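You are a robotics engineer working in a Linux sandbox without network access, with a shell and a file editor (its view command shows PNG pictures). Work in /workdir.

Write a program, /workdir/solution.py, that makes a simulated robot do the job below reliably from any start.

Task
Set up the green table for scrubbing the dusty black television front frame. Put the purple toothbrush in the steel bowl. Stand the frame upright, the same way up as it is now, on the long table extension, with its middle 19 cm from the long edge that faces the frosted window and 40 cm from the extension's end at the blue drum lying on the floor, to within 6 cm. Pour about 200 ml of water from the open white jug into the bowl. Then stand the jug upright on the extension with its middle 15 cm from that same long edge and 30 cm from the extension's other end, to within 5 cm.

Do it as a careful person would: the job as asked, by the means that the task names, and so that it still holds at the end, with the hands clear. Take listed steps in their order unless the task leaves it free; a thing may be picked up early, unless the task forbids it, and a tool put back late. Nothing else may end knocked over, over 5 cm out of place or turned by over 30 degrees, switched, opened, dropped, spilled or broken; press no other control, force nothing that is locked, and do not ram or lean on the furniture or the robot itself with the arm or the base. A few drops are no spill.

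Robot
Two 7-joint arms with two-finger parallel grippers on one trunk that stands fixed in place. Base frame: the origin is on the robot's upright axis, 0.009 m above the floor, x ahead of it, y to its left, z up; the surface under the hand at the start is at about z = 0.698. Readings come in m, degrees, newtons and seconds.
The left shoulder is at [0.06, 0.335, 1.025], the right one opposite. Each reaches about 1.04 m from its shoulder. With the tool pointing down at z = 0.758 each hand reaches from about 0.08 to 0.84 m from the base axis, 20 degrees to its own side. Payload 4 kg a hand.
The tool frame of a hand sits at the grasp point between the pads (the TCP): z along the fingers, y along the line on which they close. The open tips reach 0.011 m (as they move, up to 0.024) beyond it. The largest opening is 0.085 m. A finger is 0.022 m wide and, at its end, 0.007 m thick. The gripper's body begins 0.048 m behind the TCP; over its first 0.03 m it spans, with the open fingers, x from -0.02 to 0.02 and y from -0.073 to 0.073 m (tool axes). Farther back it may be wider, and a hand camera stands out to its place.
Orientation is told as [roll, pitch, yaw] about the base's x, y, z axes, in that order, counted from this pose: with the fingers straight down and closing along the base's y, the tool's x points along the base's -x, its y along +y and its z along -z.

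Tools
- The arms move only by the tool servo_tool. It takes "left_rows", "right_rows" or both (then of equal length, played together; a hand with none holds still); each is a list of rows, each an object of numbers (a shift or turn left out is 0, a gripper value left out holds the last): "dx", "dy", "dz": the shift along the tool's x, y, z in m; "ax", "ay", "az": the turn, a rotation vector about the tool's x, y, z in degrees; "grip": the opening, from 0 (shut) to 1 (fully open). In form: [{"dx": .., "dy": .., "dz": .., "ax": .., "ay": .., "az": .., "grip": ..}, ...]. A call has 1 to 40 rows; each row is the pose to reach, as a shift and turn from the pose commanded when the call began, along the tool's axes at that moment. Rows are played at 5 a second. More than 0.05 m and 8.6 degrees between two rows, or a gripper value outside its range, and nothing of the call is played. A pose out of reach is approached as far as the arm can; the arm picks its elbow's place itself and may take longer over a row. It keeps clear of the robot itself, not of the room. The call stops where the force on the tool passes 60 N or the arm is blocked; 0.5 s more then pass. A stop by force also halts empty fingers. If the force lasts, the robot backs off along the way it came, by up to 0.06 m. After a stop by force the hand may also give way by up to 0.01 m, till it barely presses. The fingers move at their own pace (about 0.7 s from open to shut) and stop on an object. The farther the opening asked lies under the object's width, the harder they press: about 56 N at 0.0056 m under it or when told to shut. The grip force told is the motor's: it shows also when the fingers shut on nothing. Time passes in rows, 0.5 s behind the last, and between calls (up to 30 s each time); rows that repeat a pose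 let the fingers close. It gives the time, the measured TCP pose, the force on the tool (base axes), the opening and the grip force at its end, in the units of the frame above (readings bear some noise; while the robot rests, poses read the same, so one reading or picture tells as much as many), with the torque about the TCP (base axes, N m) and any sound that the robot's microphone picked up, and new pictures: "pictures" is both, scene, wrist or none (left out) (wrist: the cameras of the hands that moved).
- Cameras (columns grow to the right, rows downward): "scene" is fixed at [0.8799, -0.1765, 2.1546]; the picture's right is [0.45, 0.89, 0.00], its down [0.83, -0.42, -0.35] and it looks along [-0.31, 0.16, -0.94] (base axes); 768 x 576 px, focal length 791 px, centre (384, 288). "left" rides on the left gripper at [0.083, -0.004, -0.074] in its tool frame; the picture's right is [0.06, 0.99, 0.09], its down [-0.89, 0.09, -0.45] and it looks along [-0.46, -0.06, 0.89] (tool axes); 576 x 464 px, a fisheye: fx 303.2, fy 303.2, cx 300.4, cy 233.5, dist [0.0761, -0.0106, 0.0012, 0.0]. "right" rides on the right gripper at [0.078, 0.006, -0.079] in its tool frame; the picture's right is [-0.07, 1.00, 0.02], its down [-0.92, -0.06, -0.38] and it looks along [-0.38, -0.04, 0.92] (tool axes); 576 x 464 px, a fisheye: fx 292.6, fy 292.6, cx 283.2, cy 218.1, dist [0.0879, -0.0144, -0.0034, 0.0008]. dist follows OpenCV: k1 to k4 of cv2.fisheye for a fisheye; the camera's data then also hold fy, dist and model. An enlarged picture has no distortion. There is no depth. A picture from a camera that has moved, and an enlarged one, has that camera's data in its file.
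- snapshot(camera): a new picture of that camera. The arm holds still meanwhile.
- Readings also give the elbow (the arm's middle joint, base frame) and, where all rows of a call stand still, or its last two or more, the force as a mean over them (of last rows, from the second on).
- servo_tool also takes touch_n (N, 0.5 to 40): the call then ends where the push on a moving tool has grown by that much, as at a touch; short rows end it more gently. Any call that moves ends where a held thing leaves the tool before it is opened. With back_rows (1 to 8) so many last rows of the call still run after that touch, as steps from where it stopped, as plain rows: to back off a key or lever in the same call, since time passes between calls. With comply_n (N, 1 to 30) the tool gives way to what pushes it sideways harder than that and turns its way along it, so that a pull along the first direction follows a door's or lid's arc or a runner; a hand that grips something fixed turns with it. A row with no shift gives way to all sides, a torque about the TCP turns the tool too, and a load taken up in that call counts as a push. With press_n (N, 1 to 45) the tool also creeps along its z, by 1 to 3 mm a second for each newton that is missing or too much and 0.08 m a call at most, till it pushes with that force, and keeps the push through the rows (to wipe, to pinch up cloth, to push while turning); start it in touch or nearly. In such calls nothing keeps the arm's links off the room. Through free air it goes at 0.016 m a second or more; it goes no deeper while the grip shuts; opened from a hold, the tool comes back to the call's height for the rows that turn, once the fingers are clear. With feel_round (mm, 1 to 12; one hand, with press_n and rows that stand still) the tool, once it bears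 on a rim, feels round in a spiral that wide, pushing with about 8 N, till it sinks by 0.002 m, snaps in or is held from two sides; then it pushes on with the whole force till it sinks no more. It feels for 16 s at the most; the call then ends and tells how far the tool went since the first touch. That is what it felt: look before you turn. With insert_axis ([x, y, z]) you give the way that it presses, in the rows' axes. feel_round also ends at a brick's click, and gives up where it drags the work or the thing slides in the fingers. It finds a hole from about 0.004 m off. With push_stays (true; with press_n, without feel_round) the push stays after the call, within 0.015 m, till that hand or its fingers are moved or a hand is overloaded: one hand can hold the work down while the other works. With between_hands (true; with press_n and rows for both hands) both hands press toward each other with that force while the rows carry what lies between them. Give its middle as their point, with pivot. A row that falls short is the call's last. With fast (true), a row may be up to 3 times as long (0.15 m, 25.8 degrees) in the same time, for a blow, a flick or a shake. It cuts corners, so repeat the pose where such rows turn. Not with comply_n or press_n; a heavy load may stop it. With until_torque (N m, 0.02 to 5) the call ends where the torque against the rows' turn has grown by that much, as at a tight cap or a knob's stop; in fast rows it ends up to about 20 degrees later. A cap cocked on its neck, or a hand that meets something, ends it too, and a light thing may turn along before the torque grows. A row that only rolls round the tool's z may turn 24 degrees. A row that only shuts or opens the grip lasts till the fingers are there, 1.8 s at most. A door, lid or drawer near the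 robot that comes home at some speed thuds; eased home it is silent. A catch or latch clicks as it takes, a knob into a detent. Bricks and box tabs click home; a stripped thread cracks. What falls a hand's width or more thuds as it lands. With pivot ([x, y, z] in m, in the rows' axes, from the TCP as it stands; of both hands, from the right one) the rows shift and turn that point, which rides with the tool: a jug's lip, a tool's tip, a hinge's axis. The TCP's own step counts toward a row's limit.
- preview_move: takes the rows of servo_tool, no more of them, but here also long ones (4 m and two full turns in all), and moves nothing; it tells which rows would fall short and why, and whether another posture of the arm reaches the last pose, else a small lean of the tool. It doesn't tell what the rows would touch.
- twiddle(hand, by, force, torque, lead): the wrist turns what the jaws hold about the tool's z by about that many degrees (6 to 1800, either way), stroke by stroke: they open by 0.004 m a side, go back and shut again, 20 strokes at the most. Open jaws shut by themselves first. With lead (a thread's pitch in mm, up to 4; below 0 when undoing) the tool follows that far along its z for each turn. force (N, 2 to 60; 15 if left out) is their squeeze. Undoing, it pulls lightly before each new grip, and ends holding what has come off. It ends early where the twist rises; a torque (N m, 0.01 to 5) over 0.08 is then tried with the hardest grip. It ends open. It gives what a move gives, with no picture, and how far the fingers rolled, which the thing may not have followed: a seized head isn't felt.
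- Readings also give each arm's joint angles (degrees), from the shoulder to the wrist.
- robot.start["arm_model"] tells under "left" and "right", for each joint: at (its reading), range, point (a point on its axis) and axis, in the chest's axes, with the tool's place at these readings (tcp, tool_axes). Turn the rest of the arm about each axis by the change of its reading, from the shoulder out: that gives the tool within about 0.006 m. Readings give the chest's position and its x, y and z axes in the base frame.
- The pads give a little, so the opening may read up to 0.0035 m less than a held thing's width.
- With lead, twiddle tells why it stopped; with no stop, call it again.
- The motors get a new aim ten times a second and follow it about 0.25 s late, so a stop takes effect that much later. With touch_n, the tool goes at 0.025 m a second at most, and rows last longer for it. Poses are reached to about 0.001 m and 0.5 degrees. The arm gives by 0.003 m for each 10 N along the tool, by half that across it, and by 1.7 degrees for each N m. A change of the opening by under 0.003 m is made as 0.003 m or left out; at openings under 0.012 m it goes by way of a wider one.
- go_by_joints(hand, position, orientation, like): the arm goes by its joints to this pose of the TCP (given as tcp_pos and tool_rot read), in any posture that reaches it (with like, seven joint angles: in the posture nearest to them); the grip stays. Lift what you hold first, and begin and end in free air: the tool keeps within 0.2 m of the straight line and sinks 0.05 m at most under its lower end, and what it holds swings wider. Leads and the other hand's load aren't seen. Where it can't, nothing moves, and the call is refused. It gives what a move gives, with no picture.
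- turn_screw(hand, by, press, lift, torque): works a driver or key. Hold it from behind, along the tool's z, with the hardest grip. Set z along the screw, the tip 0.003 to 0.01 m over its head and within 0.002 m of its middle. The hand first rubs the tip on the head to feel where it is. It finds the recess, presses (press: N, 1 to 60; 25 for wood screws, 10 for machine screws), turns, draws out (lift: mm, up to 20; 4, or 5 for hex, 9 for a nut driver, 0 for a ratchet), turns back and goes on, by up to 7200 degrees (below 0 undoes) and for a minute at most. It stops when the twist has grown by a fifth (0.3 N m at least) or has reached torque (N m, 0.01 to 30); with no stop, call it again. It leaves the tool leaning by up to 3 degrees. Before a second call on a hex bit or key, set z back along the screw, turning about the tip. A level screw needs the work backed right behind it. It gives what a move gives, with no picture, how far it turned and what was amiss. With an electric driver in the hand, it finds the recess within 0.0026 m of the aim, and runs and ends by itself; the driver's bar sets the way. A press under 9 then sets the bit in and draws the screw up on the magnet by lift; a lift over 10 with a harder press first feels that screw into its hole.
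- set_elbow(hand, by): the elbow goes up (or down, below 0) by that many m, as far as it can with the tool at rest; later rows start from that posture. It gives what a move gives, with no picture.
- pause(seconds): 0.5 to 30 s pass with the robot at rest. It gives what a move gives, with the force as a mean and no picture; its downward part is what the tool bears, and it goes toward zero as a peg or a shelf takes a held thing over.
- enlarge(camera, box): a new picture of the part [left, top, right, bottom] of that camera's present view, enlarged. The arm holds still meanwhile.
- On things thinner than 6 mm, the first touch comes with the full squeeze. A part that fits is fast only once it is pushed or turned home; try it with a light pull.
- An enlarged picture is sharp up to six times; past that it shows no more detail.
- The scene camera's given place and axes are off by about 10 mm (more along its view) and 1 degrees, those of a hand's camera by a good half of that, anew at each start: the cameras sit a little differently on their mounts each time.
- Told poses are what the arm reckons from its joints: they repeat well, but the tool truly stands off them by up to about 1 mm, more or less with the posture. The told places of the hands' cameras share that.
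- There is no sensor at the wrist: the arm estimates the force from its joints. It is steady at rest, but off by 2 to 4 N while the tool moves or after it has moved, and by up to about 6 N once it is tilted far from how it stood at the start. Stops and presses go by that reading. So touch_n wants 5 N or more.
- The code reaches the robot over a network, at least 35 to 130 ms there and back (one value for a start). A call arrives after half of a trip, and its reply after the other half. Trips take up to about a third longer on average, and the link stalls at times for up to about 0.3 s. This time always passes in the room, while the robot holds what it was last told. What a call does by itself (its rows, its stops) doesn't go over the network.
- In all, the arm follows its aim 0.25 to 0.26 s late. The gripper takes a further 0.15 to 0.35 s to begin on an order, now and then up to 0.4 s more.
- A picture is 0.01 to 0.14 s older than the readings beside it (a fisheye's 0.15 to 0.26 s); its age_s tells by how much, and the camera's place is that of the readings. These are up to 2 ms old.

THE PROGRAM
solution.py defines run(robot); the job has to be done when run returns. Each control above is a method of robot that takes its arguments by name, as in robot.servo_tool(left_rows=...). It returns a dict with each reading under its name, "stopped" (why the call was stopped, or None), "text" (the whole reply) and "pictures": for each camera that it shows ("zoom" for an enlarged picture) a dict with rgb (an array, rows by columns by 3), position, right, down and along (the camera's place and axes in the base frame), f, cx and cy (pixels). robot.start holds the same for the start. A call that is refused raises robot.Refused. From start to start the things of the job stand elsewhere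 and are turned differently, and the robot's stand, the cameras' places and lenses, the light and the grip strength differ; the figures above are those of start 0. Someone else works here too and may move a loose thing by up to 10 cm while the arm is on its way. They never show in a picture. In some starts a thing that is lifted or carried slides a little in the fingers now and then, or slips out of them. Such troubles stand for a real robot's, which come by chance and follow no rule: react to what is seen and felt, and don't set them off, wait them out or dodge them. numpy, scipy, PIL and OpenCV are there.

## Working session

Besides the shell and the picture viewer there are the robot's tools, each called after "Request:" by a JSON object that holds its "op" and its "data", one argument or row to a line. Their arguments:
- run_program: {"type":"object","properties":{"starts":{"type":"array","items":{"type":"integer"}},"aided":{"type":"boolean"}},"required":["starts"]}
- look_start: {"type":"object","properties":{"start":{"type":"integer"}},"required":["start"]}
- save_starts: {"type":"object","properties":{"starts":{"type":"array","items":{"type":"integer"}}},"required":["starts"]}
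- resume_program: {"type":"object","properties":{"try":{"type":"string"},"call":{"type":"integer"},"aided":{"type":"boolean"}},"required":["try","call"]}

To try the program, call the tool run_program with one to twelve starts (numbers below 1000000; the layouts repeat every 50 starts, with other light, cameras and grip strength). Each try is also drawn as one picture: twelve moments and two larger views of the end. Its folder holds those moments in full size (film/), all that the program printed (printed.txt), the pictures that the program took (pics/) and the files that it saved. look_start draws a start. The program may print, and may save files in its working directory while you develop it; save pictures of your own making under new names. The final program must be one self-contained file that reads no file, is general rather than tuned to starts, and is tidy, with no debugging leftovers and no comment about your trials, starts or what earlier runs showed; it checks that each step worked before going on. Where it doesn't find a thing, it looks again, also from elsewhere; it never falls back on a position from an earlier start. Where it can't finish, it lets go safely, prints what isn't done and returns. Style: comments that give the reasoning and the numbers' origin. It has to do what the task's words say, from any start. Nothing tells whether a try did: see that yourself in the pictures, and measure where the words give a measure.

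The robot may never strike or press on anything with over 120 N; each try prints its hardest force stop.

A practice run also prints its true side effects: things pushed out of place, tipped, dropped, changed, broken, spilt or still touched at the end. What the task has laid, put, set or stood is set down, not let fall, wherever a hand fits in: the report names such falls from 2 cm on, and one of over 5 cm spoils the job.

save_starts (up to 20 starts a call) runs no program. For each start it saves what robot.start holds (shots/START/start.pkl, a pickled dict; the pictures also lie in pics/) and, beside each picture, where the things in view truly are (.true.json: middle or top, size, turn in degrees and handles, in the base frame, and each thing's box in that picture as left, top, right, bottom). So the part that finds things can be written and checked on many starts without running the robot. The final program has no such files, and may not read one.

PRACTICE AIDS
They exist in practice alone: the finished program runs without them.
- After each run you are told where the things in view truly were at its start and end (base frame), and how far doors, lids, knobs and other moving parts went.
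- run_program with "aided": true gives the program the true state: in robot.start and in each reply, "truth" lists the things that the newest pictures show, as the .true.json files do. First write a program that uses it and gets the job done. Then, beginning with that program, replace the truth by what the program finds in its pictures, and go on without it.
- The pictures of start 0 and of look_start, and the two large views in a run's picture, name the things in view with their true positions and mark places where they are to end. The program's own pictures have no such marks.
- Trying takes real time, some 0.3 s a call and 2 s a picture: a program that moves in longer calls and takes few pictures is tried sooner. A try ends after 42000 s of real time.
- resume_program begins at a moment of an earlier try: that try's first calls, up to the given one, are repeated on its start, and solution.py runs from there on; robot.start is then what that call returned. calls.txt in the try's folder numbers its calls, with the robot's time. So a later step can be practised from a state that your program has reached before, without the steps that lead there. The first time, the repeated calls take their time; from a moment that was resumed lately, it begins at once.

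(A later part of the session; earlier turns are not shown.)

```bash
cd /workdir && cat src/00* src/10_geometry.py src/20_view.py src/30_table.py 2>/dev/null
```

```text
import itertools

import cv2
import numpy as np
from scipy.optimize import least_squares, minimize
from scipy.sparse.csgraph import dijkstra
from scipy.spatial import ConvexHull
from scipy.spatial.transform import Rotation

# --------------------------------------------------------------------------------------
# Geometry. Lengths are metres, angles degrees; a pose is (position, rotation matrix).
# --------------------------------------------------------------------------------------

X, Y, Z = np.eye(3)
FINGERS_DOWN = np.diag([-1.0, 1.0, -1.0])  # the tool's axes when it reads [0, 0, 0]


class Trouble(Exception):
    """Something is not as the step needs it."""


def unit(v):
    return np.asarray(v, float) / np.linalg.norm(v)


def flat(v):
    """The level part of a vector."""
    return np.asarray(v, float) * [1, 1, 0]


def turn(axis, degrees):
    return Rotation.from_rotvec(unit(axis) * np.radians(degrees)).as_matrix()


def heading(yaw):
    return turn(Z, yaw) @ X


def yaw_of(v):
    return float(np.degrees(np.arctan2(v[1], v[0])))


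def wrap(degrees):
    return (degrees + 180) % 360 - 180


def tool_axes(fingers, closing):
    """The tool's rotation from the way its fingers point and the line they close on."""
    z = unit(fingers)
    x = unit(np.cross(closing, z))
    return np.column_stack([x, np.cross(z, x), z])


def shifted(pose, by):
    return pose[0] + by, pose[1]


def backed(pose, by):
    """The pose drawn back along its own fingers."""
    return shifted(pose, -by * pose[1][:, 2])


def compose(a, b):
    return a[0] + a[1] @ b[0], a[1] @ b[1]


def inverse(pose):
    return -pose[1].T @ pose[0], pose[1].T


def between(poses, step, angle):
    """Poses along straight lines through the given ones, without the first."""
    out = []
    for (p0, r0), (p1, r1) in zip(poses, poses[1:]):
        spin = Rotation.from_matrix(r1 @ r0.T).as_rotvec()
        n = max(1, np.linalg.norm(p1 - p0) / step, np.degrees(np.linalg.norm(spin)) / angle)
        for t in np.linspace(0, 1, int(np.ceil(n)) + 1)[1:]:
            out.append((p0 + t * (p1 - p0), Rotation.from_rotvec(t * spin).as_matrix() @ r0))
    return out


def circle(radius, z, n=48):
    a = np.arange(n) * 2 * np.pi / n
    return np.column_stack([radius * np.cos(a), radius * np.sin(a), np.full(n, z)])


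def box(xs, ys, zs):
    return np.array(list(itertools.product(xs, ys, zs)), float)


# --------------------------------------------------------------------------------------
# Pictures
# --------------------------------------------------------------------------------------


class View:
    """A picture together with the place of its camera."""

    def __init__(self, picture, camera, readings):
        self.camera = camera
        self.rgb = np.asarray(picture["rgb"], np.float32)
        self.focal = np.array([picture["f"], picture.get("fy", picture["f"])])
        # The told centre counts from the picture's edge, arrays from the first pixel's middle.
        self.centre = np.array([picture["cx"], picture["cy"]]) - 0.5
        self.fisheye = picture["dist"] if picture.get("model") == "fisheye" else None
        self.told = (np.array(picture["position"], float),
                     np.column_stack([picture["right"], picture["down"], picture["along"]]))
        self.readings = readings
        self.fields = {}
        self.table_colour, self.things = None, {}  # known once the table is surveyed
        self.carrier = (np.zeros(3), np.eye(3)) if camera == "scene" else tool_pose(readings, camera)
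        self.correct(np.zeros(6))
        self.hide_fingers()

    def correct(self, error):
        """Allow for the mount's error: a shift and a turn in the axes of what carries it."""
        carrier = self.carrier[1]
        self.position = self.told[0] + carrier @ error[:3]
        self.axes = Rotation.from_rotvec(carrier @ error[3:]).as_matrix() @ self.told[1]

    def hide_fingers(self):
        """Leave out the hand's own fingers and body (the gripper's told sizes, 3 mm wider)."""
        self.free = np.ones(self.rgb.shape[:2], np.float32)
        if self.camera == "scene":
            return
        half = self.readings[self.camera + "_gripper_width"] / 2
        for side in (-1, 1):
            tip = box((-0.014, 0.014), side * (half + np.array([-0.003, 0.01])),
                      [tip_reach(2 * half) + 0.003])
            root = box((-0.016, 0.016), side * (half + np.array([-0.003, 0.02])),
                       [tip_reach(2 * half) - 0.04])
            body = box((-0.023, 0.023), (0, side * 0.076), (-0.08, -0.062))
            for part in (np.vstack([tip, root]), np.vstack([root, body])):
                self.hide(part @ self.carrier[1].T + self.carrier[0])

    def hide(self, corners):
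        """Leave out the pixels that a convex solid covers."""
        a, b = np.triu_indices(len(corners), 1)
        points = np.vstack([corners, (corners[a] + corners[b]) / 2])
        points = points[(points - self.position) @ self.axes[:, 2] > 0.01]
        if len(points) > 2:
            cv2.fillConvexPoly(self.free, cv2.convexHull(self.pixels(points).astype(np.int32)), 0)

    def hide_balls(self, centres, radii):
        for centre, radius in zip(centres, radii):
            depth = (centre - self.position) @ self.axes[:, 2]
            if depth > radius:
                across = tool_axes(centre - self.position, self.axes[:, 1])
                self.hide(centre + circle(radius, 0, 12) @ across.T)

    def _stretch(self, angle):
        return np.polyval([*self.fisheye[::-1], 1], angle * angle)

    def pixels(self, points):
        q = (points - self.position) @ self.axes
        if self.fisheye is None:
            scale = 1 / np.maximum(q[..., 2], 1e-3)
        else:
            off = np.hypot(q[..., 0], q[..., 1]) + 1e-12
            angle = np.minimum(np.arctan2(off, q[..., 2]), 1.5)
            scale = angle * self._stretch(angle) / off
        return q[..., :2] * scale[..., None] * self.focal + self.centre

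    def on_plane(self, pixels, z):
        """Where the pixels' rays meet the level plane at height z."""
        q = (pixels - self.centre) / self.focal
        if self.fisheye is not None:
            off = np.linalg.norm(q, axis=-1) + 1e-12
            angle = off
            for _ in range(10):
                angle = off / self._stretch(angle)
            q = q * (np.tan(angle) / off)[..., None]
        rays = q @ self.axes[:, :2].T + self.axes[:, 2]
        return self.position + rays * ((z - self.position[2]) / rays[..., 2])[..., None]

    def at(self, points, image=None):
        """The picture's (or another image's) values where it shows the points."""
        return sample(self.rgb if image is None else image, self.pixels(points))

    def sees(self, points):
        return self.at(points, self.free) > 0.99


def sample(image, pixels):
    """Interpolated values at pixels of shape (n, 2) or (n, m, 2); zero outside the image."""
    shape = pixels.shape[:-1] + image.shape[2:]
    if not pixels.size:
        return np.zeros(shape)
    grid = pixels.reshape(len(pixels), -1, 2).astype(np.float32)
    return cv2.remap(image, grid, None, cv2.INTER_LINEAR).reshape(shape)


def blur(image, sigma):
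    return cv2.GaussianBlur(np.asarray(image, np.float32), (0, 0), sigma)


def level_grid(xs, ys, z, step):
    """Points of a level plane: rows run along x, columns along y."""
    x, y = np.meshgrid(np.arange(*xs, step), np.arange(*ys, step), indexing="ij")
    return np.stack([x, y, np.full_like(x, z)], -1)


def tints(rgb, table_colour):
    """Lightness, redness and blueness against the table top, as logarithms.

    Taking the table as the reference cancels each camera's brightness and colour cast.
    """
    r, g, b = np.moveaxis(np.log((rgb + 4) / (table_colour + 4)), -1, 0)
    return (r + g + b) / 3, r - g, b - g


def is_table(rgb, table_colour):
    light, red, blue = tints(rgb, table_colour)
    return (light > -0.35) & (np.abs(red) < 0.065) & (np.abs(blue) < 0.08)


def tip_reach(opening):
    """How far the fingertips stand beyond the TCP: they swing from 0.024 shut to 0.011 open."""
    return 0.024 - 0.013 * (opening / 0.085) ** 2


def tool_pose(readings, side):
    spin = Rotation.from_euler("xyz", readings[side + "_tool_rot"], degrees=True).as_matrix()
    return np.array(readings[side + "_tcp_pos"], float), spin @ FINGERS_DOWN


# --------------------------------------------------------------------------------------
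# The table: its colour, its height and the extension's edges
# --------------------------------------------------------------------------------------

WORK_X, WORK_Y = (0.1, 1.1), (-0.95, 0.85)  # all that the arms can reach ahead of the trunk


def is_glare(rgb):
    """Where the top mirrors the window, a picture runs into white and has no colour left."""
    return rgb.max(-1) > 250


def table_colours(views, z):
    """Each camera's colour for the table top, which fills most of the room under the hands."""
    grid = level_grid((0.35, 0.55), (-0.5, 0.5), z, 0.005)
    seen = {}
    for view in views:
        rgb = view.at(grid)
        seen.setdefault(view.camera, []).append(rgb[view.sees(grid) & ~is_glare(rgb)])
    return {camera: np.median(np.vstack(rgb), 0) for camera, rgb in seen.items()}


def mottle(view, grid, colour):
    """The top's stains and scratches as if seen from above, and where they can be seen."""
    rgb = view.at(grid)
    good = (is_table(blur(rgb, 2), colour) & view.sees(grid)).astype(np.uint8)
    good = cv2.erode(cv2.dilate(good, np.ones((3, 3))), np.ones((9, 9))).astype(np.float32)
    light = tints(rgb, colour)[0] * good
    fine = blur(light, 1.2) / (blur(good, 1.2) + 1e-3) - blur(light, 5) / (blur(good, 5) + 1e-3)
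    return np.clip(fine, -0.03, 0.03) * good, good


def common_spots(views, z, colours, reach):
    """Pixels at which pairs of views show the same 10 cm patch of the table top."""
    step, half = 0.002, 24
    grid = level_grid(WORK_X, WORK_Y, z, step)
    maps = [mottle(view, grid, colours[view.camera]) for view in views]
    far = half + int(reach / step)
    spots = []
    for i, j in itertools.combinations(range(len(views)), 2):
        both = cv2.blur(maps[i][1] * maps[j][1], (2 * half, 2 * half))
        pairs = []
        for r, c in itertools.product(range(far, grid.shape[0] - far, half),
                                      range(far, grid.shape[1] - far, half)):
            if both[r, c] < 0.75:
                continue
            fit = cv2.matchTemplate(maps[j][0][r - far:r + far, c - far:c + far],
                                    maps[i][0][r - half:r + half, c - half:c + half],
                                    cv2.TM_CCOEFF_NORMED)
            _, best, _, (dc, dr) = cv2.minMaxLoc(fit)
            if best > 0.55:  # unrelated patches of this size correlate up to about 0.35
                shift = step * np.array([dr + half - far, dc + half - far, 0])
                pairs.append((grid[r, c], grid[r, c] + shift))
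        if pairs:
            a, b = np.swapaxes(pairs, 0, 1)
            spots.append((views[i], views[i].pixels(a), views[j], views[j].pixels(b)))
    return spots


def calibrate(views, z, colours):
    """The table's height and the cameras' mount errors that make all views agree on the top."""
    cameras = sorted(colours)
    # The told uncertainty per axis: 10 mm and 1 degree, a good half of it on the hands.
    spread = np.concatenate([np.repeat([0.007, 0.012], 3) * (1 if c == "scene" else 0.55)
                             for c in cameras])

    def apply(x):
        errors = dict(zip(cameras, x[1:].reshape(-1, 6)))
        for view in views:
            view.correct(errors[view.camera])
        return errors

    def misfit(x, spots):
        apply(x)
        gaps = [(a.on_plane(pa, x[0]) - b.on_plane(pb, x[0]))[:, :2].ravel()
                for a, pa, b, pb in spots]
        return np.concatenate([*gaps, 0.001 * x[1:] / spread])

    x = np.r_[z, np.zeros(len(spread))]
    for reach in (0.07, 0.012):
        spots = common_spots(views, x[0], colours, reach)
        if sum(len(spot[1]) for spot in spots) < 40:
            raise Trouble("the pictures of the table top don't match")
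        x = least_squares(misfit, x, args=(spots,), loss="soft_l1", f_scale=0.001, x_scale=0.01).x
        errors = apply(x)
    return x[0], errors


class Extension:
    """The long table extension, measured from its edge at the window and from its two ends.

    The robot stands at the extension's free long edge with the frosted window at its back,
    so the edge that faces the window is the one nearest to the robot.
    """

    def __init__(self, views, z, colours):
        step = 0.004
        grid = level_grid(WORK_X, WORK_Y, z, step)
        seen, green, blue = np.zeros((3, *grid.shape[:2]))
        for view in views:
            rgb = blur(view.at(grid), 0.7)
            sees = view.sees(grid) & ~is_glare(rgb)
            seen += sees
            green += sees & is_table(rgb, colours[view.camera])
            blue += sees & (rgb[..., 2] > 1.8 * rgb[..., 0] + 20)
        # What stands on the top hides other parts of it in each view; a majority sees past it.
        top = (green > 0.5 * seen) & (green > 1)
        top = cv2.morphologyEx(top.astype(np.uint8), cv2.MORPH_OPEN, np.ones((11, 11))) > 0

        columns = np.flatnonzero(top.sum(0) * step > 0.2)
        edge = grid[top[:, columns].argmax(0), columns]
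        line = least_squares(lambda k: np.polyval(k, edge[:, 1]) - edge[:, 0],
                             [0, np.median(edge[:, 0])], loss="cauchy", f_scale=step).x
        self.along = unit([line[0], 1, 0])
        self.across = np.cross(self.along, Z)
        self.origin = np.array([line[1] - step / 2, 0, z])

        depth, run = self.depth(grid), (grid - self.origin) @ self.along
        strips = [run[top & (abs(depth - d) < step)] for d in np.arange(0.04, 0.26, 0.02)]
        self.ends = np.median([(strip.min(), strip.max()) for strip in strips], 0)
        drum = [np.sum((blue > 0.5 * seen) & beyond)
                for beyond in (run < self.ends[0], run > self.ends[1])]
        self.drum_end = int(np.argmax(drum))
        # Away from the drum the extension stands out beyond the main table: its width shows.
        self.width = np.percentile(depth[top & (abs(run - self.ends[1 - self.drum_end]) < 0.15)], 99)
        if not (1.0 < self.ends[1] - self.ends[0] < 1.6 and 0.28 < self.width < 0.46):
            raise Trouble("the table extension's edges aren't found")

    def depth(self, points):
        """How far the points lie from the window's edge."""
        return (points - self.origin) @ self.across

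    def spot(self, from_edge, from_end, drum_end):
        """The point so far from the window's edge and from the drum's end (or the other one)."""
        end = self.drum_end if drum_end else 1 - self.drum_end
        run = self.ends[end] + (-from_end if end else from_end)
        return self.origin + from_edge * self.across + run * self.along
```

```bash
cd /workdir && cat src/40_things.py src/50_arm.py
```

```text
# --------------------------------------------------------------------------------------
# The things: outline models, and their fit to the edges in the pictures
# --------------------------------------------------------------------------------------


class Shape:
    """Convex parts, and rings that show as lines, about the middle of a thing's foot."""

    round = False

    def __init__(self, name, parts, rings=()):
        self.name, self.rings = name, rings
        self.hulls = [ConvexHull(part) for part in parts]
        # Planes that touch the edges and corners keep the distance true next to those.
        bevels = np.array([unit(v) for v in box(*[(-1, 0, 1)] * 3) if v.any()])
        self.planes = []
        for hull in self.hulls:
            touching = np.c_[bevels, -(hull.points @ bevels.T).max(0)]
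            self.planes.append(np.unique(np.vstack([hull.equations, touching]).round(7), axis=0))
        self.corners = np.vstack(parts)
        faces = np.vstack([hull.points[hull.simplices] for hull in self.hulls])
        skin = along_lines(faces.reshape(-1, 3), np.roll(faces, 1, 1).reshape(-1, 3), 0.01)[0]
        skin = np.vstack([self.corners, skin])
        self.skin = skin[np.unique((skin / 0.025).round(), axis=0, return_index=True)[1]]

    def distance(self, points):
        """How far the points lie outside."""
        return np.min([(points @ p[:, :3].T + p[:, 3]).max(-1) for p in self.planes], 0)

    def hides(self, points, eye, but=None):
        """Which of the points lie behind a part, as seen from the eye."""
        hidden = np.zeros(len(points), bool)
        for k, planes in enumerate(self.planes):
            if k != but:
                rate = (eye - points) @ planes[:, :3].T
                cut = (0.0005 - points @ planes[:, :3].T - planes[:, 3]) / (rate + 1e-12)
                enters = np.where(rate < 0, cut, 0).max(1, initial=0)
                hidden |= enters <= np.where(rate > 0, cut, 1).min(1, initial=1)
        return hidden

    def lines(self, eye, spacing):
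        """The rings and each part's silhouette from the eye, as points and directions."""
        for ring in self.rings:
            yield along_lines(ring, np.roll(ring, 1, 0), spacing)
        for k, hull in enumerate(self.hulls):
            facing = hull.equations @ np.r_[eye, 1] > 0
            face, corner = np.nonzero(facing[:, None] & ~facing[hull.neighbors])
            ends = [hull.points[hull.simplices[face, (corner + i) % 3]] for i in (1, 2)]
            points, tangents = along_lines(*ends, spacing)
            seen = ~self.hides(points, eye, but=k)
            yield points[seen], tangents[seen]


class Basin(Shape):
    """Steel mirrors the table, so its side has no outline to rely on. What shows is the rim's
    inner edge, and through that the edge of the flat bottom."""

    round = True

    def lines(self, eye, spacing):
        for ring in self.rings:
            points, tangents = along_lines(ring, np.roll(ring, 1, 0), spacing)
            rays = (eye - points) / (eye - points)[:, 2:]
            at_rim = points + rays * (RIM_Z - points[:, 2:])
            seen = np.linalg.norm(flat(at_rim), axis=1) < WALL_RADIUS + 0.001
            yield points[seen], tangents[seen]


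def along_lines(starts, ends, spacing):
    """Evenly spaced points on a set of line segments, and the segments' directions there."""
    lengths = np.linalg.norm(ends - starts, axis=1)
    total = np.cumsum(lengths)
    at = np.arange(spacing / 2, lengths.sum(), spacing)
    i = np.searchsorted(total, at)
    tangents = (ends - starts)[i] / lengths[i, None]
    return ends[i] - tangents * (total[i] - at)[:, None], tangents


def jug_section(z, x_max=0.085, inset=0.0):
    """The jug's level section: 170 by 116 mm with corners of radius 26 mm."""
    corner = circle(0.026 - inset, z, 16) @ turn(Z, 11.25)
    section = corner + np.sign(corner) * [0.059, 0.032, 0]
    section[:, 0] = np.minimum(section[:, 0], x_max)
    return section


def rod(a, b, radius):
    ring = circle(radius, 0, 12) @ tool_axes(np.subtract(b, a), Y).T
    return np.vstack([ring + a, ring + b])


# The proportions are measured in calibrated pictures; each thing's size is fitted anew.
# Jug: x points to the handle, which stands in a notch of the body; the neck is in the middle.
HANDLE_X, HANDLE_WIDTH, MOUTH_Z, MOUTH_RADIUS = 0.068, 0.023, 0.254, 0.021
JUG = Shape("jug", [
    np.vstack([jug_section(0, inset=0.008), jug_section(0.012), jug_section(0.118),
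               jug_section(0.125, inset=0.005)]),
    np.vstack([jug_section(0.11, 0.024), jug_section(0.194, 0.024),
               jug_section(0.206, 0.024, 0.006), circle(0.024, 0.239, 16)]),
    rod((0, 0, 0.235), (0, 0, MOUTH_Z), MOUTH_RADIUS),
    rod((HANDLE_X, 0, 0.12), (HANDLE_X, 0, 0.206), HANDLE_WIDTH / 2),
    rod((0.064, 0, 0.211), (0.02, 0, 0.224), HANDLE_WIDTH / 2),
], rings=[circle(MOUTH_RADIUS, MOUTH_Z, 24)])

# Frame: x runs along its width, y to its face; it stands on a plate that reaches backward.
BAR_Y, BAR_Z = (0.061, 0.082), (0.296, 0.329)
FRAME = Shape("television frame", [
    box((-0.219, 0.219), BAR_Y, BAR_Z),
    box((-0.22, -0.134), (0.055, 0.078), (0.003, 0.32)),
    box((0.134, 0.22), (0.055, 0.078), (0.003, 0.32)),
    box((-0.2, 0.2), (0.045, 0.081), (0.003, 0.075)),
    np.vstack([box((-0.145, 0.145), [-0.082], (0, 0.004)), box((-0.169, 0.169), [0.06], (0, 0.004))]),
])

# Bowl: the radii of its flat bottom, of the wall's upper edge and of the rolled rim.
BOTTOM_RADIUS, WALL_RADIUS, RIM_RADIUS, BOTTOM_Z, RIM_Z = 0.043, 0.092, 0.1, 0.002, 0.09
BOWL = Basin("bowl", [
    np.vstack([circle(0.05, 0, 24), circle(0.082, 0.036, 24), circle(RIM_RADIUS, RIM_Z, 24)]),
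], rings=[circle(WALL_RADIUS, RIM_Z), circle(BOTTOM_RADIUS, BOTTOM_Z)])

# Toothbrush: x points to its head.
BRUSH_LENGTH = 0.186
BRUSH = Shape("toothbrush", [box((-BRUSH_LENGTH / 2, BRUSH_LENGTH / 2), (-0.006, 0.006), (0, 0.015))])


class Thing:
    """A shape at a pose and in a size."""

    def __init__(self, shape, pose, scale=1.0):
        self.shape, self.pose, self.scale = shape, pose, scale
        self.foot = pose[0]
        self.yaw = wrap(yaw_of(pose[1][:, 1]) - 90)  # things are only tilted about their y

    def at(self, pose):
        return Thing(self.shape, pose, self.scale)

    def point(self, own):
        """From the shape's own measures to the base frame."""
        return self.foot + self.scale * np.asarray(own) @ self.pose[1].T

    def own(self, points):
        return (points - self.foot) @ self.pose[1] / self.scale

    def distance(self, points):
        return self.scale * self.shape.distance(self.own(points))

    def apart(self, other):
        """How far any corner lies from where it is in another sighting."""
        return np.linalg.norm(self.point(self.shape.corners) -
                              self.at(other.pose).point(self.shape.corners), axis=1).max()

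    def outline(self, view, spacing, behind=()):
        """The outline in own measures, as far as it shows from behind other things, and its
        direction in the picture as a doubled angle."""
        own, tangents = map(np.vstack, zip(*self.shape.lines(self.own(view.position), spacing)))
        for other in behind:
            seen = ~other.shape.hides(other.own(self.point(own)), other.own(view.position))
            own, tangents = own[seen], tangents[seen]
        run = view.pixels(self.point(own + 0.001 * tangents)) - view.pixels(self.point(own))
        angle = 2 * np.arctan2(run[:, 0], -run[:, 1])
        return own, np.column_stack([np.cos(angle), np.sin(angle)])


def edge_field(view, sigma):
    """The edges' directions as doubled angles, so that light-dark and dark-light count alike.

    Dividing by the contrast nearby lets the faint edge of white on pale green count nearly
    as much as black on green. Clutter runs in all directions and so sums to nothing.
    """
    sigma = 2 ** (np.round(2 * np.log2(max(sigma, 1))) / 2)
    if sigma not in view.fields:
        light, red, blue = tints(blur(view.rgb, sigma) + 40, np.ones(3))
        layers = np.dstack([light, 2 * red, blue]).astype(np.float32)
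        gy, gx = np.gradient(layers * sigma, axis=(0, 1))
        xx, yy, xy = (gx * gx).sum(2), (gy * gy).sum(2), (gx * gy).sum(2)
        strength = np.sqrt(xx + yy) + 1e-9
        nearby = cv2.dilate(strength, np.ones((int(2 * sigma) * 2 + 1,) * 2))
        weight = 1 / (strength * (blur(nearby, sigma) + 0.012))  # 0.012: a step of 3 percent
        view.fields[sigma] = np.dstack([(xx - yy) * weight, 2 * xy * weight]).astype(np.float32)
    return view.fields[sigma] * view.free[..., None]


def field_for(view, thing, width):
    """The edge field blurred to a width in metres at the thing's distance."""
    middle = thing.point(thing.shape.corners.mean(0))
    return edge_field(view, width * view.focal[0] / np.linalg.norm(middle - view.position))


def scan(thing, views, reach, step, yaws):
    """The best upright poses within a square round the thing's foot, as (score, thing)."""
    offsets = level_grid((-reach, reach + 1e-6), (-reach, reach + 1e-6), 0, step).reshape(-1, 1, 3)
    fields = [field_for(view, thing, 0.4 * step) for view in views]
    found = []
    for yaw in [0] if thing.shape.round else yaws:
        turned = thing.at((thing.foot, turn(Z, yaw)))
        score = 0
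        for view, field in zip(views, fields):
            own, directions = turned.outline(view, 0.012)
            score += np.einsum("ijk,jk->i", view.at(turned.point(own) + offsets, field), directions)
        best = np.argmax(score)
        found.append((score[best], turned.at(shifted(turned.pose, offsets[best, 0]))))
    return found


def refine(thing, views, vary, count, widths=(0.004, 0.0015, 0.0007)):
    """Fit by `count` parameters, of which vary(thing, x) makes a changed thing.

    A parameter's unit is about a metre at the outline. Gives the thing and its match: the
    mean agreement of the outline in view with the edges, 0 for chance and 1 at the most.
    """
    others = [other for other in views[0].things.values() if other.shape is not thing.shape]
    for width in widths:
        lines = [(view, field_for(view, thing, width), *thing.outline(view, 0.004, others))
                 for view in views]

        def cost(x):
            moved = vary(thing, x)
            return -sum(np.vdot(view.at(moved.point(own), field), directions)
                        for view, field, own, directions in lines)

        simplex = 1.5 * width * np.vstack([np.zeros(count), np.eye(count)])
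        fit = minimize(cost, simplex[0], method="Nelder-Mead",
                       options={"initial_simplex": simplex, "xatol": width / 10, "fatol": 1})
        thing = vary(thing, fit.x)
    in_view = sum(view.sees(thing.point(own)).sum() for view, _, own, _ in lines)
    # Less than one outline's length in view proves little.
    return thing, -fit.fun / max(in_view, len(thing.outline(views[-1], 0.004)[0]))


def standing(thing, x):
    """The thing slid over the table, scaled and (unless it is round) turned."""
    yaw = thing.yaw + (0 if thing.shape.round else np.degrees(x[3] / 0.1))
    scale = np.clip(thing.scale + x[2] / 0.2, 0.85, 1.15)
    return Thing(thing.shape, (thing.foot + [x[0], x[1], 0], turn(Z, yaw)), scale)


def best_of(candidates, count):
    return [thing for _, thing in sorted(candidates, key=lambda c: -c[0])[:count]]


def settle(candidates, views):
    """The best of the scanned poses after a close fit, and its match."""
    fits = [refine(thing, views, standing, 3 if thing.shape.round else 4)
            for thing in best_of(candidates, 3)]
    return max(fits, key=lambda fit: fit[1])


def find_anywhere(shape, views, z, scale):
    """Search all of the table that the arms reach: roughly in tiles, then the best six closely."""
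    rough = []
    for foot in level_grid((0.33, 0.9), (-0.63, 0.64), z, 0.18).reshape(-1, 3):
        tile = scan(Thing(shape, (foot, np.eye(3)), scale), views, 0.09, 0.018, range(0, 360, 15))
        rough.append(max(tile, key=lambda c: c[0]))
    return settle([c for thing in best_of(rough, 6)
                   for c in scan(thing, views, 0.04, 0.008, np.arange(0, 360, 7.5))], views)


def find_near(thing, views):
    """Search round the last known place, a little farther than someone may have moved it."""
    return settle(scan(thing, views, 0.12, 0.008, thing.yaw + np.arange(-45, 46, 7.5)), views)


def purple(view, grid):
    """Red and blue both well over green and about alike; the rags are far redder."""
    _, red, blue = tints(view.at(grid), view.table_colour)
    return (red > 0.16) & (blue > 0.2) & (blue > 0.75 * red) & (blue < 2.2 * red) & view.sees(grid)


def find_brush(view, z):
    """The toothbrush lying on the table: a slim purple streak that is in view as a whole."""
    grid = level_grid(WORK_X, WORK_Y, z + 0.005, 0.0015)  # through its handle's middle
    mask = cv2.morphologyEx(purple(view, grid).astype(np.uint8), cv2.MORPH_CLOSE, np.ones((3, 3)))
    hidden = cv2.dilate((~view.sees(grid)).astype(np.uint8), np.ones((5, 5))) > 0
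    _, labels, stats, _ = cv2.connectedComponentsWithStats(mask)
    for label in 1 + np.argsort(-stats[1:, cv2.CC_STAT_AREA])[:8]:
        points = grid[labels == label]
        way = np.linalg.svd(points - points.mean(0), full_matrices=False)[2][0]
        run = (points - points.mean(0)) @ way
        slim = np.std(points @ np.cross(way, Z)) < 0.007
        if slim and 0.15 < np.ptp(run) < 0.22 and not hidden[labels == label].any():
            # The bristles make the head the darker end.
            shade = [view.at(points[abs(run - end) < 0.025]).mean() for end in (run.min(), run.max())]
            middle = flat(points.mean(0) + way * (run.max() + run.min()) / 2) + z * Z
            yaw = yaw_of(way if shade[1] < shade[0] else -way)
            return Thing(BRUSH, (middle, turn(Z, yaw)), np.ptp(run) / BRUSH_LENGTH)
    return None


# --------------------------------------------------------------------------------------
# The arms
# --------------------------------------------------------------------------------------

FULL_OPENING = 0.085
ARM_BALLS, WRIST_BALLS = 10, 3
LEAST_MARGIN = 3  # degrees; at a joint limit the servo swings the elbow and the tool strays
# Postures with the elbow up and the hand half a metre over the table: ahead, and swung aside.
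AHEAD = np.array([0.0, 19, 0, 55, 0, 106, 0])
ASIDE = np.array([-40.0, 15, 0, 57, 0, 103, 0])
# From these the camera looks along the extension, down on it, and over it at the main table.
LOOKOUTS = np.array([[10, 19, 0, 58, 0, 103, 90], AHEAD, [15, -15, 0, 115, 0, 25, 0]])


class Chain:
    """An arm's kinematics from the told model. All methods take many postures at once."""

    def __init__(self, start, side):
        model = start["arm_model"][side]
        chest = np.array(start["chest position"]), np.array(start["chest axes"]).T
        self.reference = np.array(model["at"])
        self.low, self.high = np.array(model["range"]).T
        self.points = np.array(model["point"]) @ chest[1].T + chest[0]
        self.axes = np.array([unit(chest[1] @ axis) for axis in model["axis"]])
        self.crosses = np.cross(np.eye(3), self.axes[:, None])
        tcp, axes = compose(chest, (np.array(model["tcp"]), np.array(model["tool_axes"]).T))
        self.tool = tcp, tool_axes(axes[:, 2], axes[:, 1])

    def forward(self, postures):
        """The tool's places and rotations, and a point on and the way of each joint's axis."""
        angles = np.radians(postures - self.reference).T[..., None, None]
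        spin, shift = np.tile(np.eye(3), (len(postures), 1, 1)), 0
        points, axes = [], []
        for angle, point, axis, cross in zip(angles, self.points, self.axes, self.crosses):
            points.append(spin @ point + shift)
            axes.append(spin @ axis)
            spin = spin @ (np.eye(3) + np.sin(angle) * cross + (1 - np.cos(angle)) * (cross @ cross))
            shift = points[-1] - spin @ point
        return spin @ self.tool[0] + shift, spin @ self.tool[1], np.stack(points, 1), np.stack(axes, 1)

    def solve(self, postures, pose, steps):
        """Reach the pose with the least joint motion, as the servo does; drop what can't."""
        for step in range(steps + 1):
            if not len(postures):
                return postures, np.zeros(0, bool)
            tcp, spin, points, axes = self.forward(postures)
            off = Rotation.from_matrix(pose[1] @ spin.transpose(0, 2, 1)).as_rotvec()
            miss = np.hstack([pose[0] - tcp, 0.3 * off])  # 0.3 m: from the wrist to the TCP
            if step == steps:
                return postures, np.linalg.norm(miss, axis=1) < 0.001
            rates = np.concatenate([np.cross(axes, tcp[:, None] - points), 0.3 * axes], 2)
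            square = rates.transpose(0, 2, 1) @ rates + 1e-4 * np.eye(6)
            change = np.degrees(rates @ np.linalg.solve(square, miss[..., None]))[..., 0]
            change /= np.maximum(1, np.abs(change).max(1, keepdims=True) / 30)
            postures = np.clip(postures + change, self.low, self.high)

    def postures_for(self, pose):
        """A spread of the postures that reach the pose."""
        seeds = np.random.default_rng(0).uniform([-110, 10, -110, 30, -170, -110, -170],
                                                 [110, 100, 110, 130, 170, 110, 170], (60, 7))
        postures, reached = self.solve(seeds, pose, 16)
        return postures[reached]

    def follow(self, postures, poses):
        """The postures at each pose, for those first postures that get through all of them."""
        track = np.zeros((0, *postures.shape))
        for pose in poses:
            postures, reached = self.solve(postures, pose, 3)
            track = np.vstack([track, postures[None]])[:, reached & (self.margin(postures) > LEAST_MARGIN)]
            postures = track[-1]
        return track

    def margin(self, postures):
        """Degrees to the nearest joint limit, or to where the servo's choice gets erratic:
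        a straight elbow, and shoulder or wrist axes in line."""
        limits = np.minimum(postures - self.low, self.high - postures).min(1)
        return np.min([limits, postures[:, 3] - 15, *(5 + abs(postures[:, [1, 5]])).T], 0)

    def balls(self, postures, opening):
        """Centres and radii of balls that cover the arm; the last four are the fingers."""
        tcp, spin, joints, _ = self.forward(postures)
        shoulder, elbow, wrist = (joints[:, [i]] for i in (1, 3, 5))
        shares = np.linspace(0.2, 1, 5)[:, None]
        hand = [(0, 0, z, 0.05) for z in (-0.25, -0.2, -0.15)]
        hand += [(0, 0, -0.105, 0.043), (0.085, 0, -0.097, 0.03)]  # the palm and the camera
        for y, z, radius in ((0.042 + 0.12 * opening, -0.068, 0.022),
                             (opening / 2 + 0.018, -0.032, 0.016), (opening / 2 + 0.002, 0.005, 0.012)):
            hand += [(0, y, z, radius), (0, -y, z, radius)]
        hand = np.array(hand)
        centres = np.concatenate([shoulder + shares * (elbow - shoulder), elbow + shares * (wrist - elbow),
                                  tcp[:, None] + hand[:, :3] @ spin.transpose(0, 2, 1)], 1)
        return centres, np.r_[np.full(ARM_BALLS, 0.065), hand[:, 3]]


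class Arm:
    """Moves one arm and keeps the readings, which both arms share, up to date."""

    def __init__(self, robot, side, readings):
        self.robot, self.side, self.readings = robot, side, readings
        self.chain = Chain(robot.start, side)

    def read(self, name):
        return np.array(self.readings[f"{self.side}_{name}"], float)

    @property
    def pose(self):
        return tool_pose(self.readings, self.side)

    @property
    def posture(self):
        return self.read("joint angles")

    @property
    def opening(self):
        return float(self.read("gripper_width"))

    def balls(self):
        centres, radii = self.chain.balls(self.posture[None], self.opening)
        return centres[0], radii

    def call(self, control, **arguments):
        try:
            reply = getattr(self.robot, control)(**arguments)
        except self.robot.Refused as refusal:
            raise Trouble(f"the {self.side} arm's move was refused: {refusal}") from None
        self.readings.update(reply)
        return reply["stopped"]

    def play(self, poses, **options):
        """One servo call through the poses; tells why it stopped, if it did.

        Rows count from the measured pose, so the sag under a load is made up for.
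        """
        rows = []
        for pose in poses:
            shift, spin = compose(inverse(self.pose), pose)
            values = np.r_[shift, Rotation.from_matrix(spin).as_rotvec(degrees=True)]
            rows.append(dict(zip(("dx", "dy", "dz", "ax", "ay", "az"), values.tolist())))
        return self.call("servo_tool", **{self.side + "_rows": rows}, **options)

    def move(self, *poses, step=0.035, angle=6.0, **options):
        """Go along straight lines through the poses; any stop on the way is trouble."""
        rows = between([self.pose, *poses], step, angle)
        per_call = min(40, int(170 / angle))  # a rotation vector tells less than half a turn
        for first in range(0, len(rows), per_call):
            stopped = self.play(rows[first:first + per_call], **options)
            if stopped:
                raise Trouble(f"the {self.side} arm stopped: {stopped}")
        if np.linalg.norm(self.pose[0] - rows[-1][0]) > 0.01:
            raise Trouble(f"the {self.side} arm fell short")

    def feel_down(self, depth):
        """Sink until something bears the hand, and tell whether it did.

        7 N is over the force's error in motion. A stop takes 0.25 s: 2 mm more at this pace.
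        """
        rows = between([self.pose, shifted(self.pose, -depth * Z)], 0.0016, 1)
        return any(self.play(rows[first:first + 40], touch_n=7) for first in range(0, len(rows), 40))

    def grip(self, opening):
        row = {"grip": float(np.clip(opening / FULL_OPENING, 0, 1))}
        self.call("servo_tool", **{self.side + "_rows": [row] * 3})

    def swing(self, posture):
        """Go by the joints to the posture, in hops too short for the robot to pick a way."""
        hops = int(np.ceil(np.abs(posture - self.posture).max() / 45))
        for hop in np.linspace(self.posture, posture, hops + 1)[1:]:
            tcp, spin = (a[0] for a in self.chain.forward(hop[None])[:2])
            angles = Rotation.from_matrix(spin @ FINGERS_DOWN).as_euler("xyz", degrees=True)
            stopped = self.call("go_by_joints", hand=self.side, position=tcp.tolist(),
                                orientation=angles.tolist(), like=hop.tolist())
            if stopped:
                raise Trouble(f"the {self.side} arm stopped: {stopped}")
```

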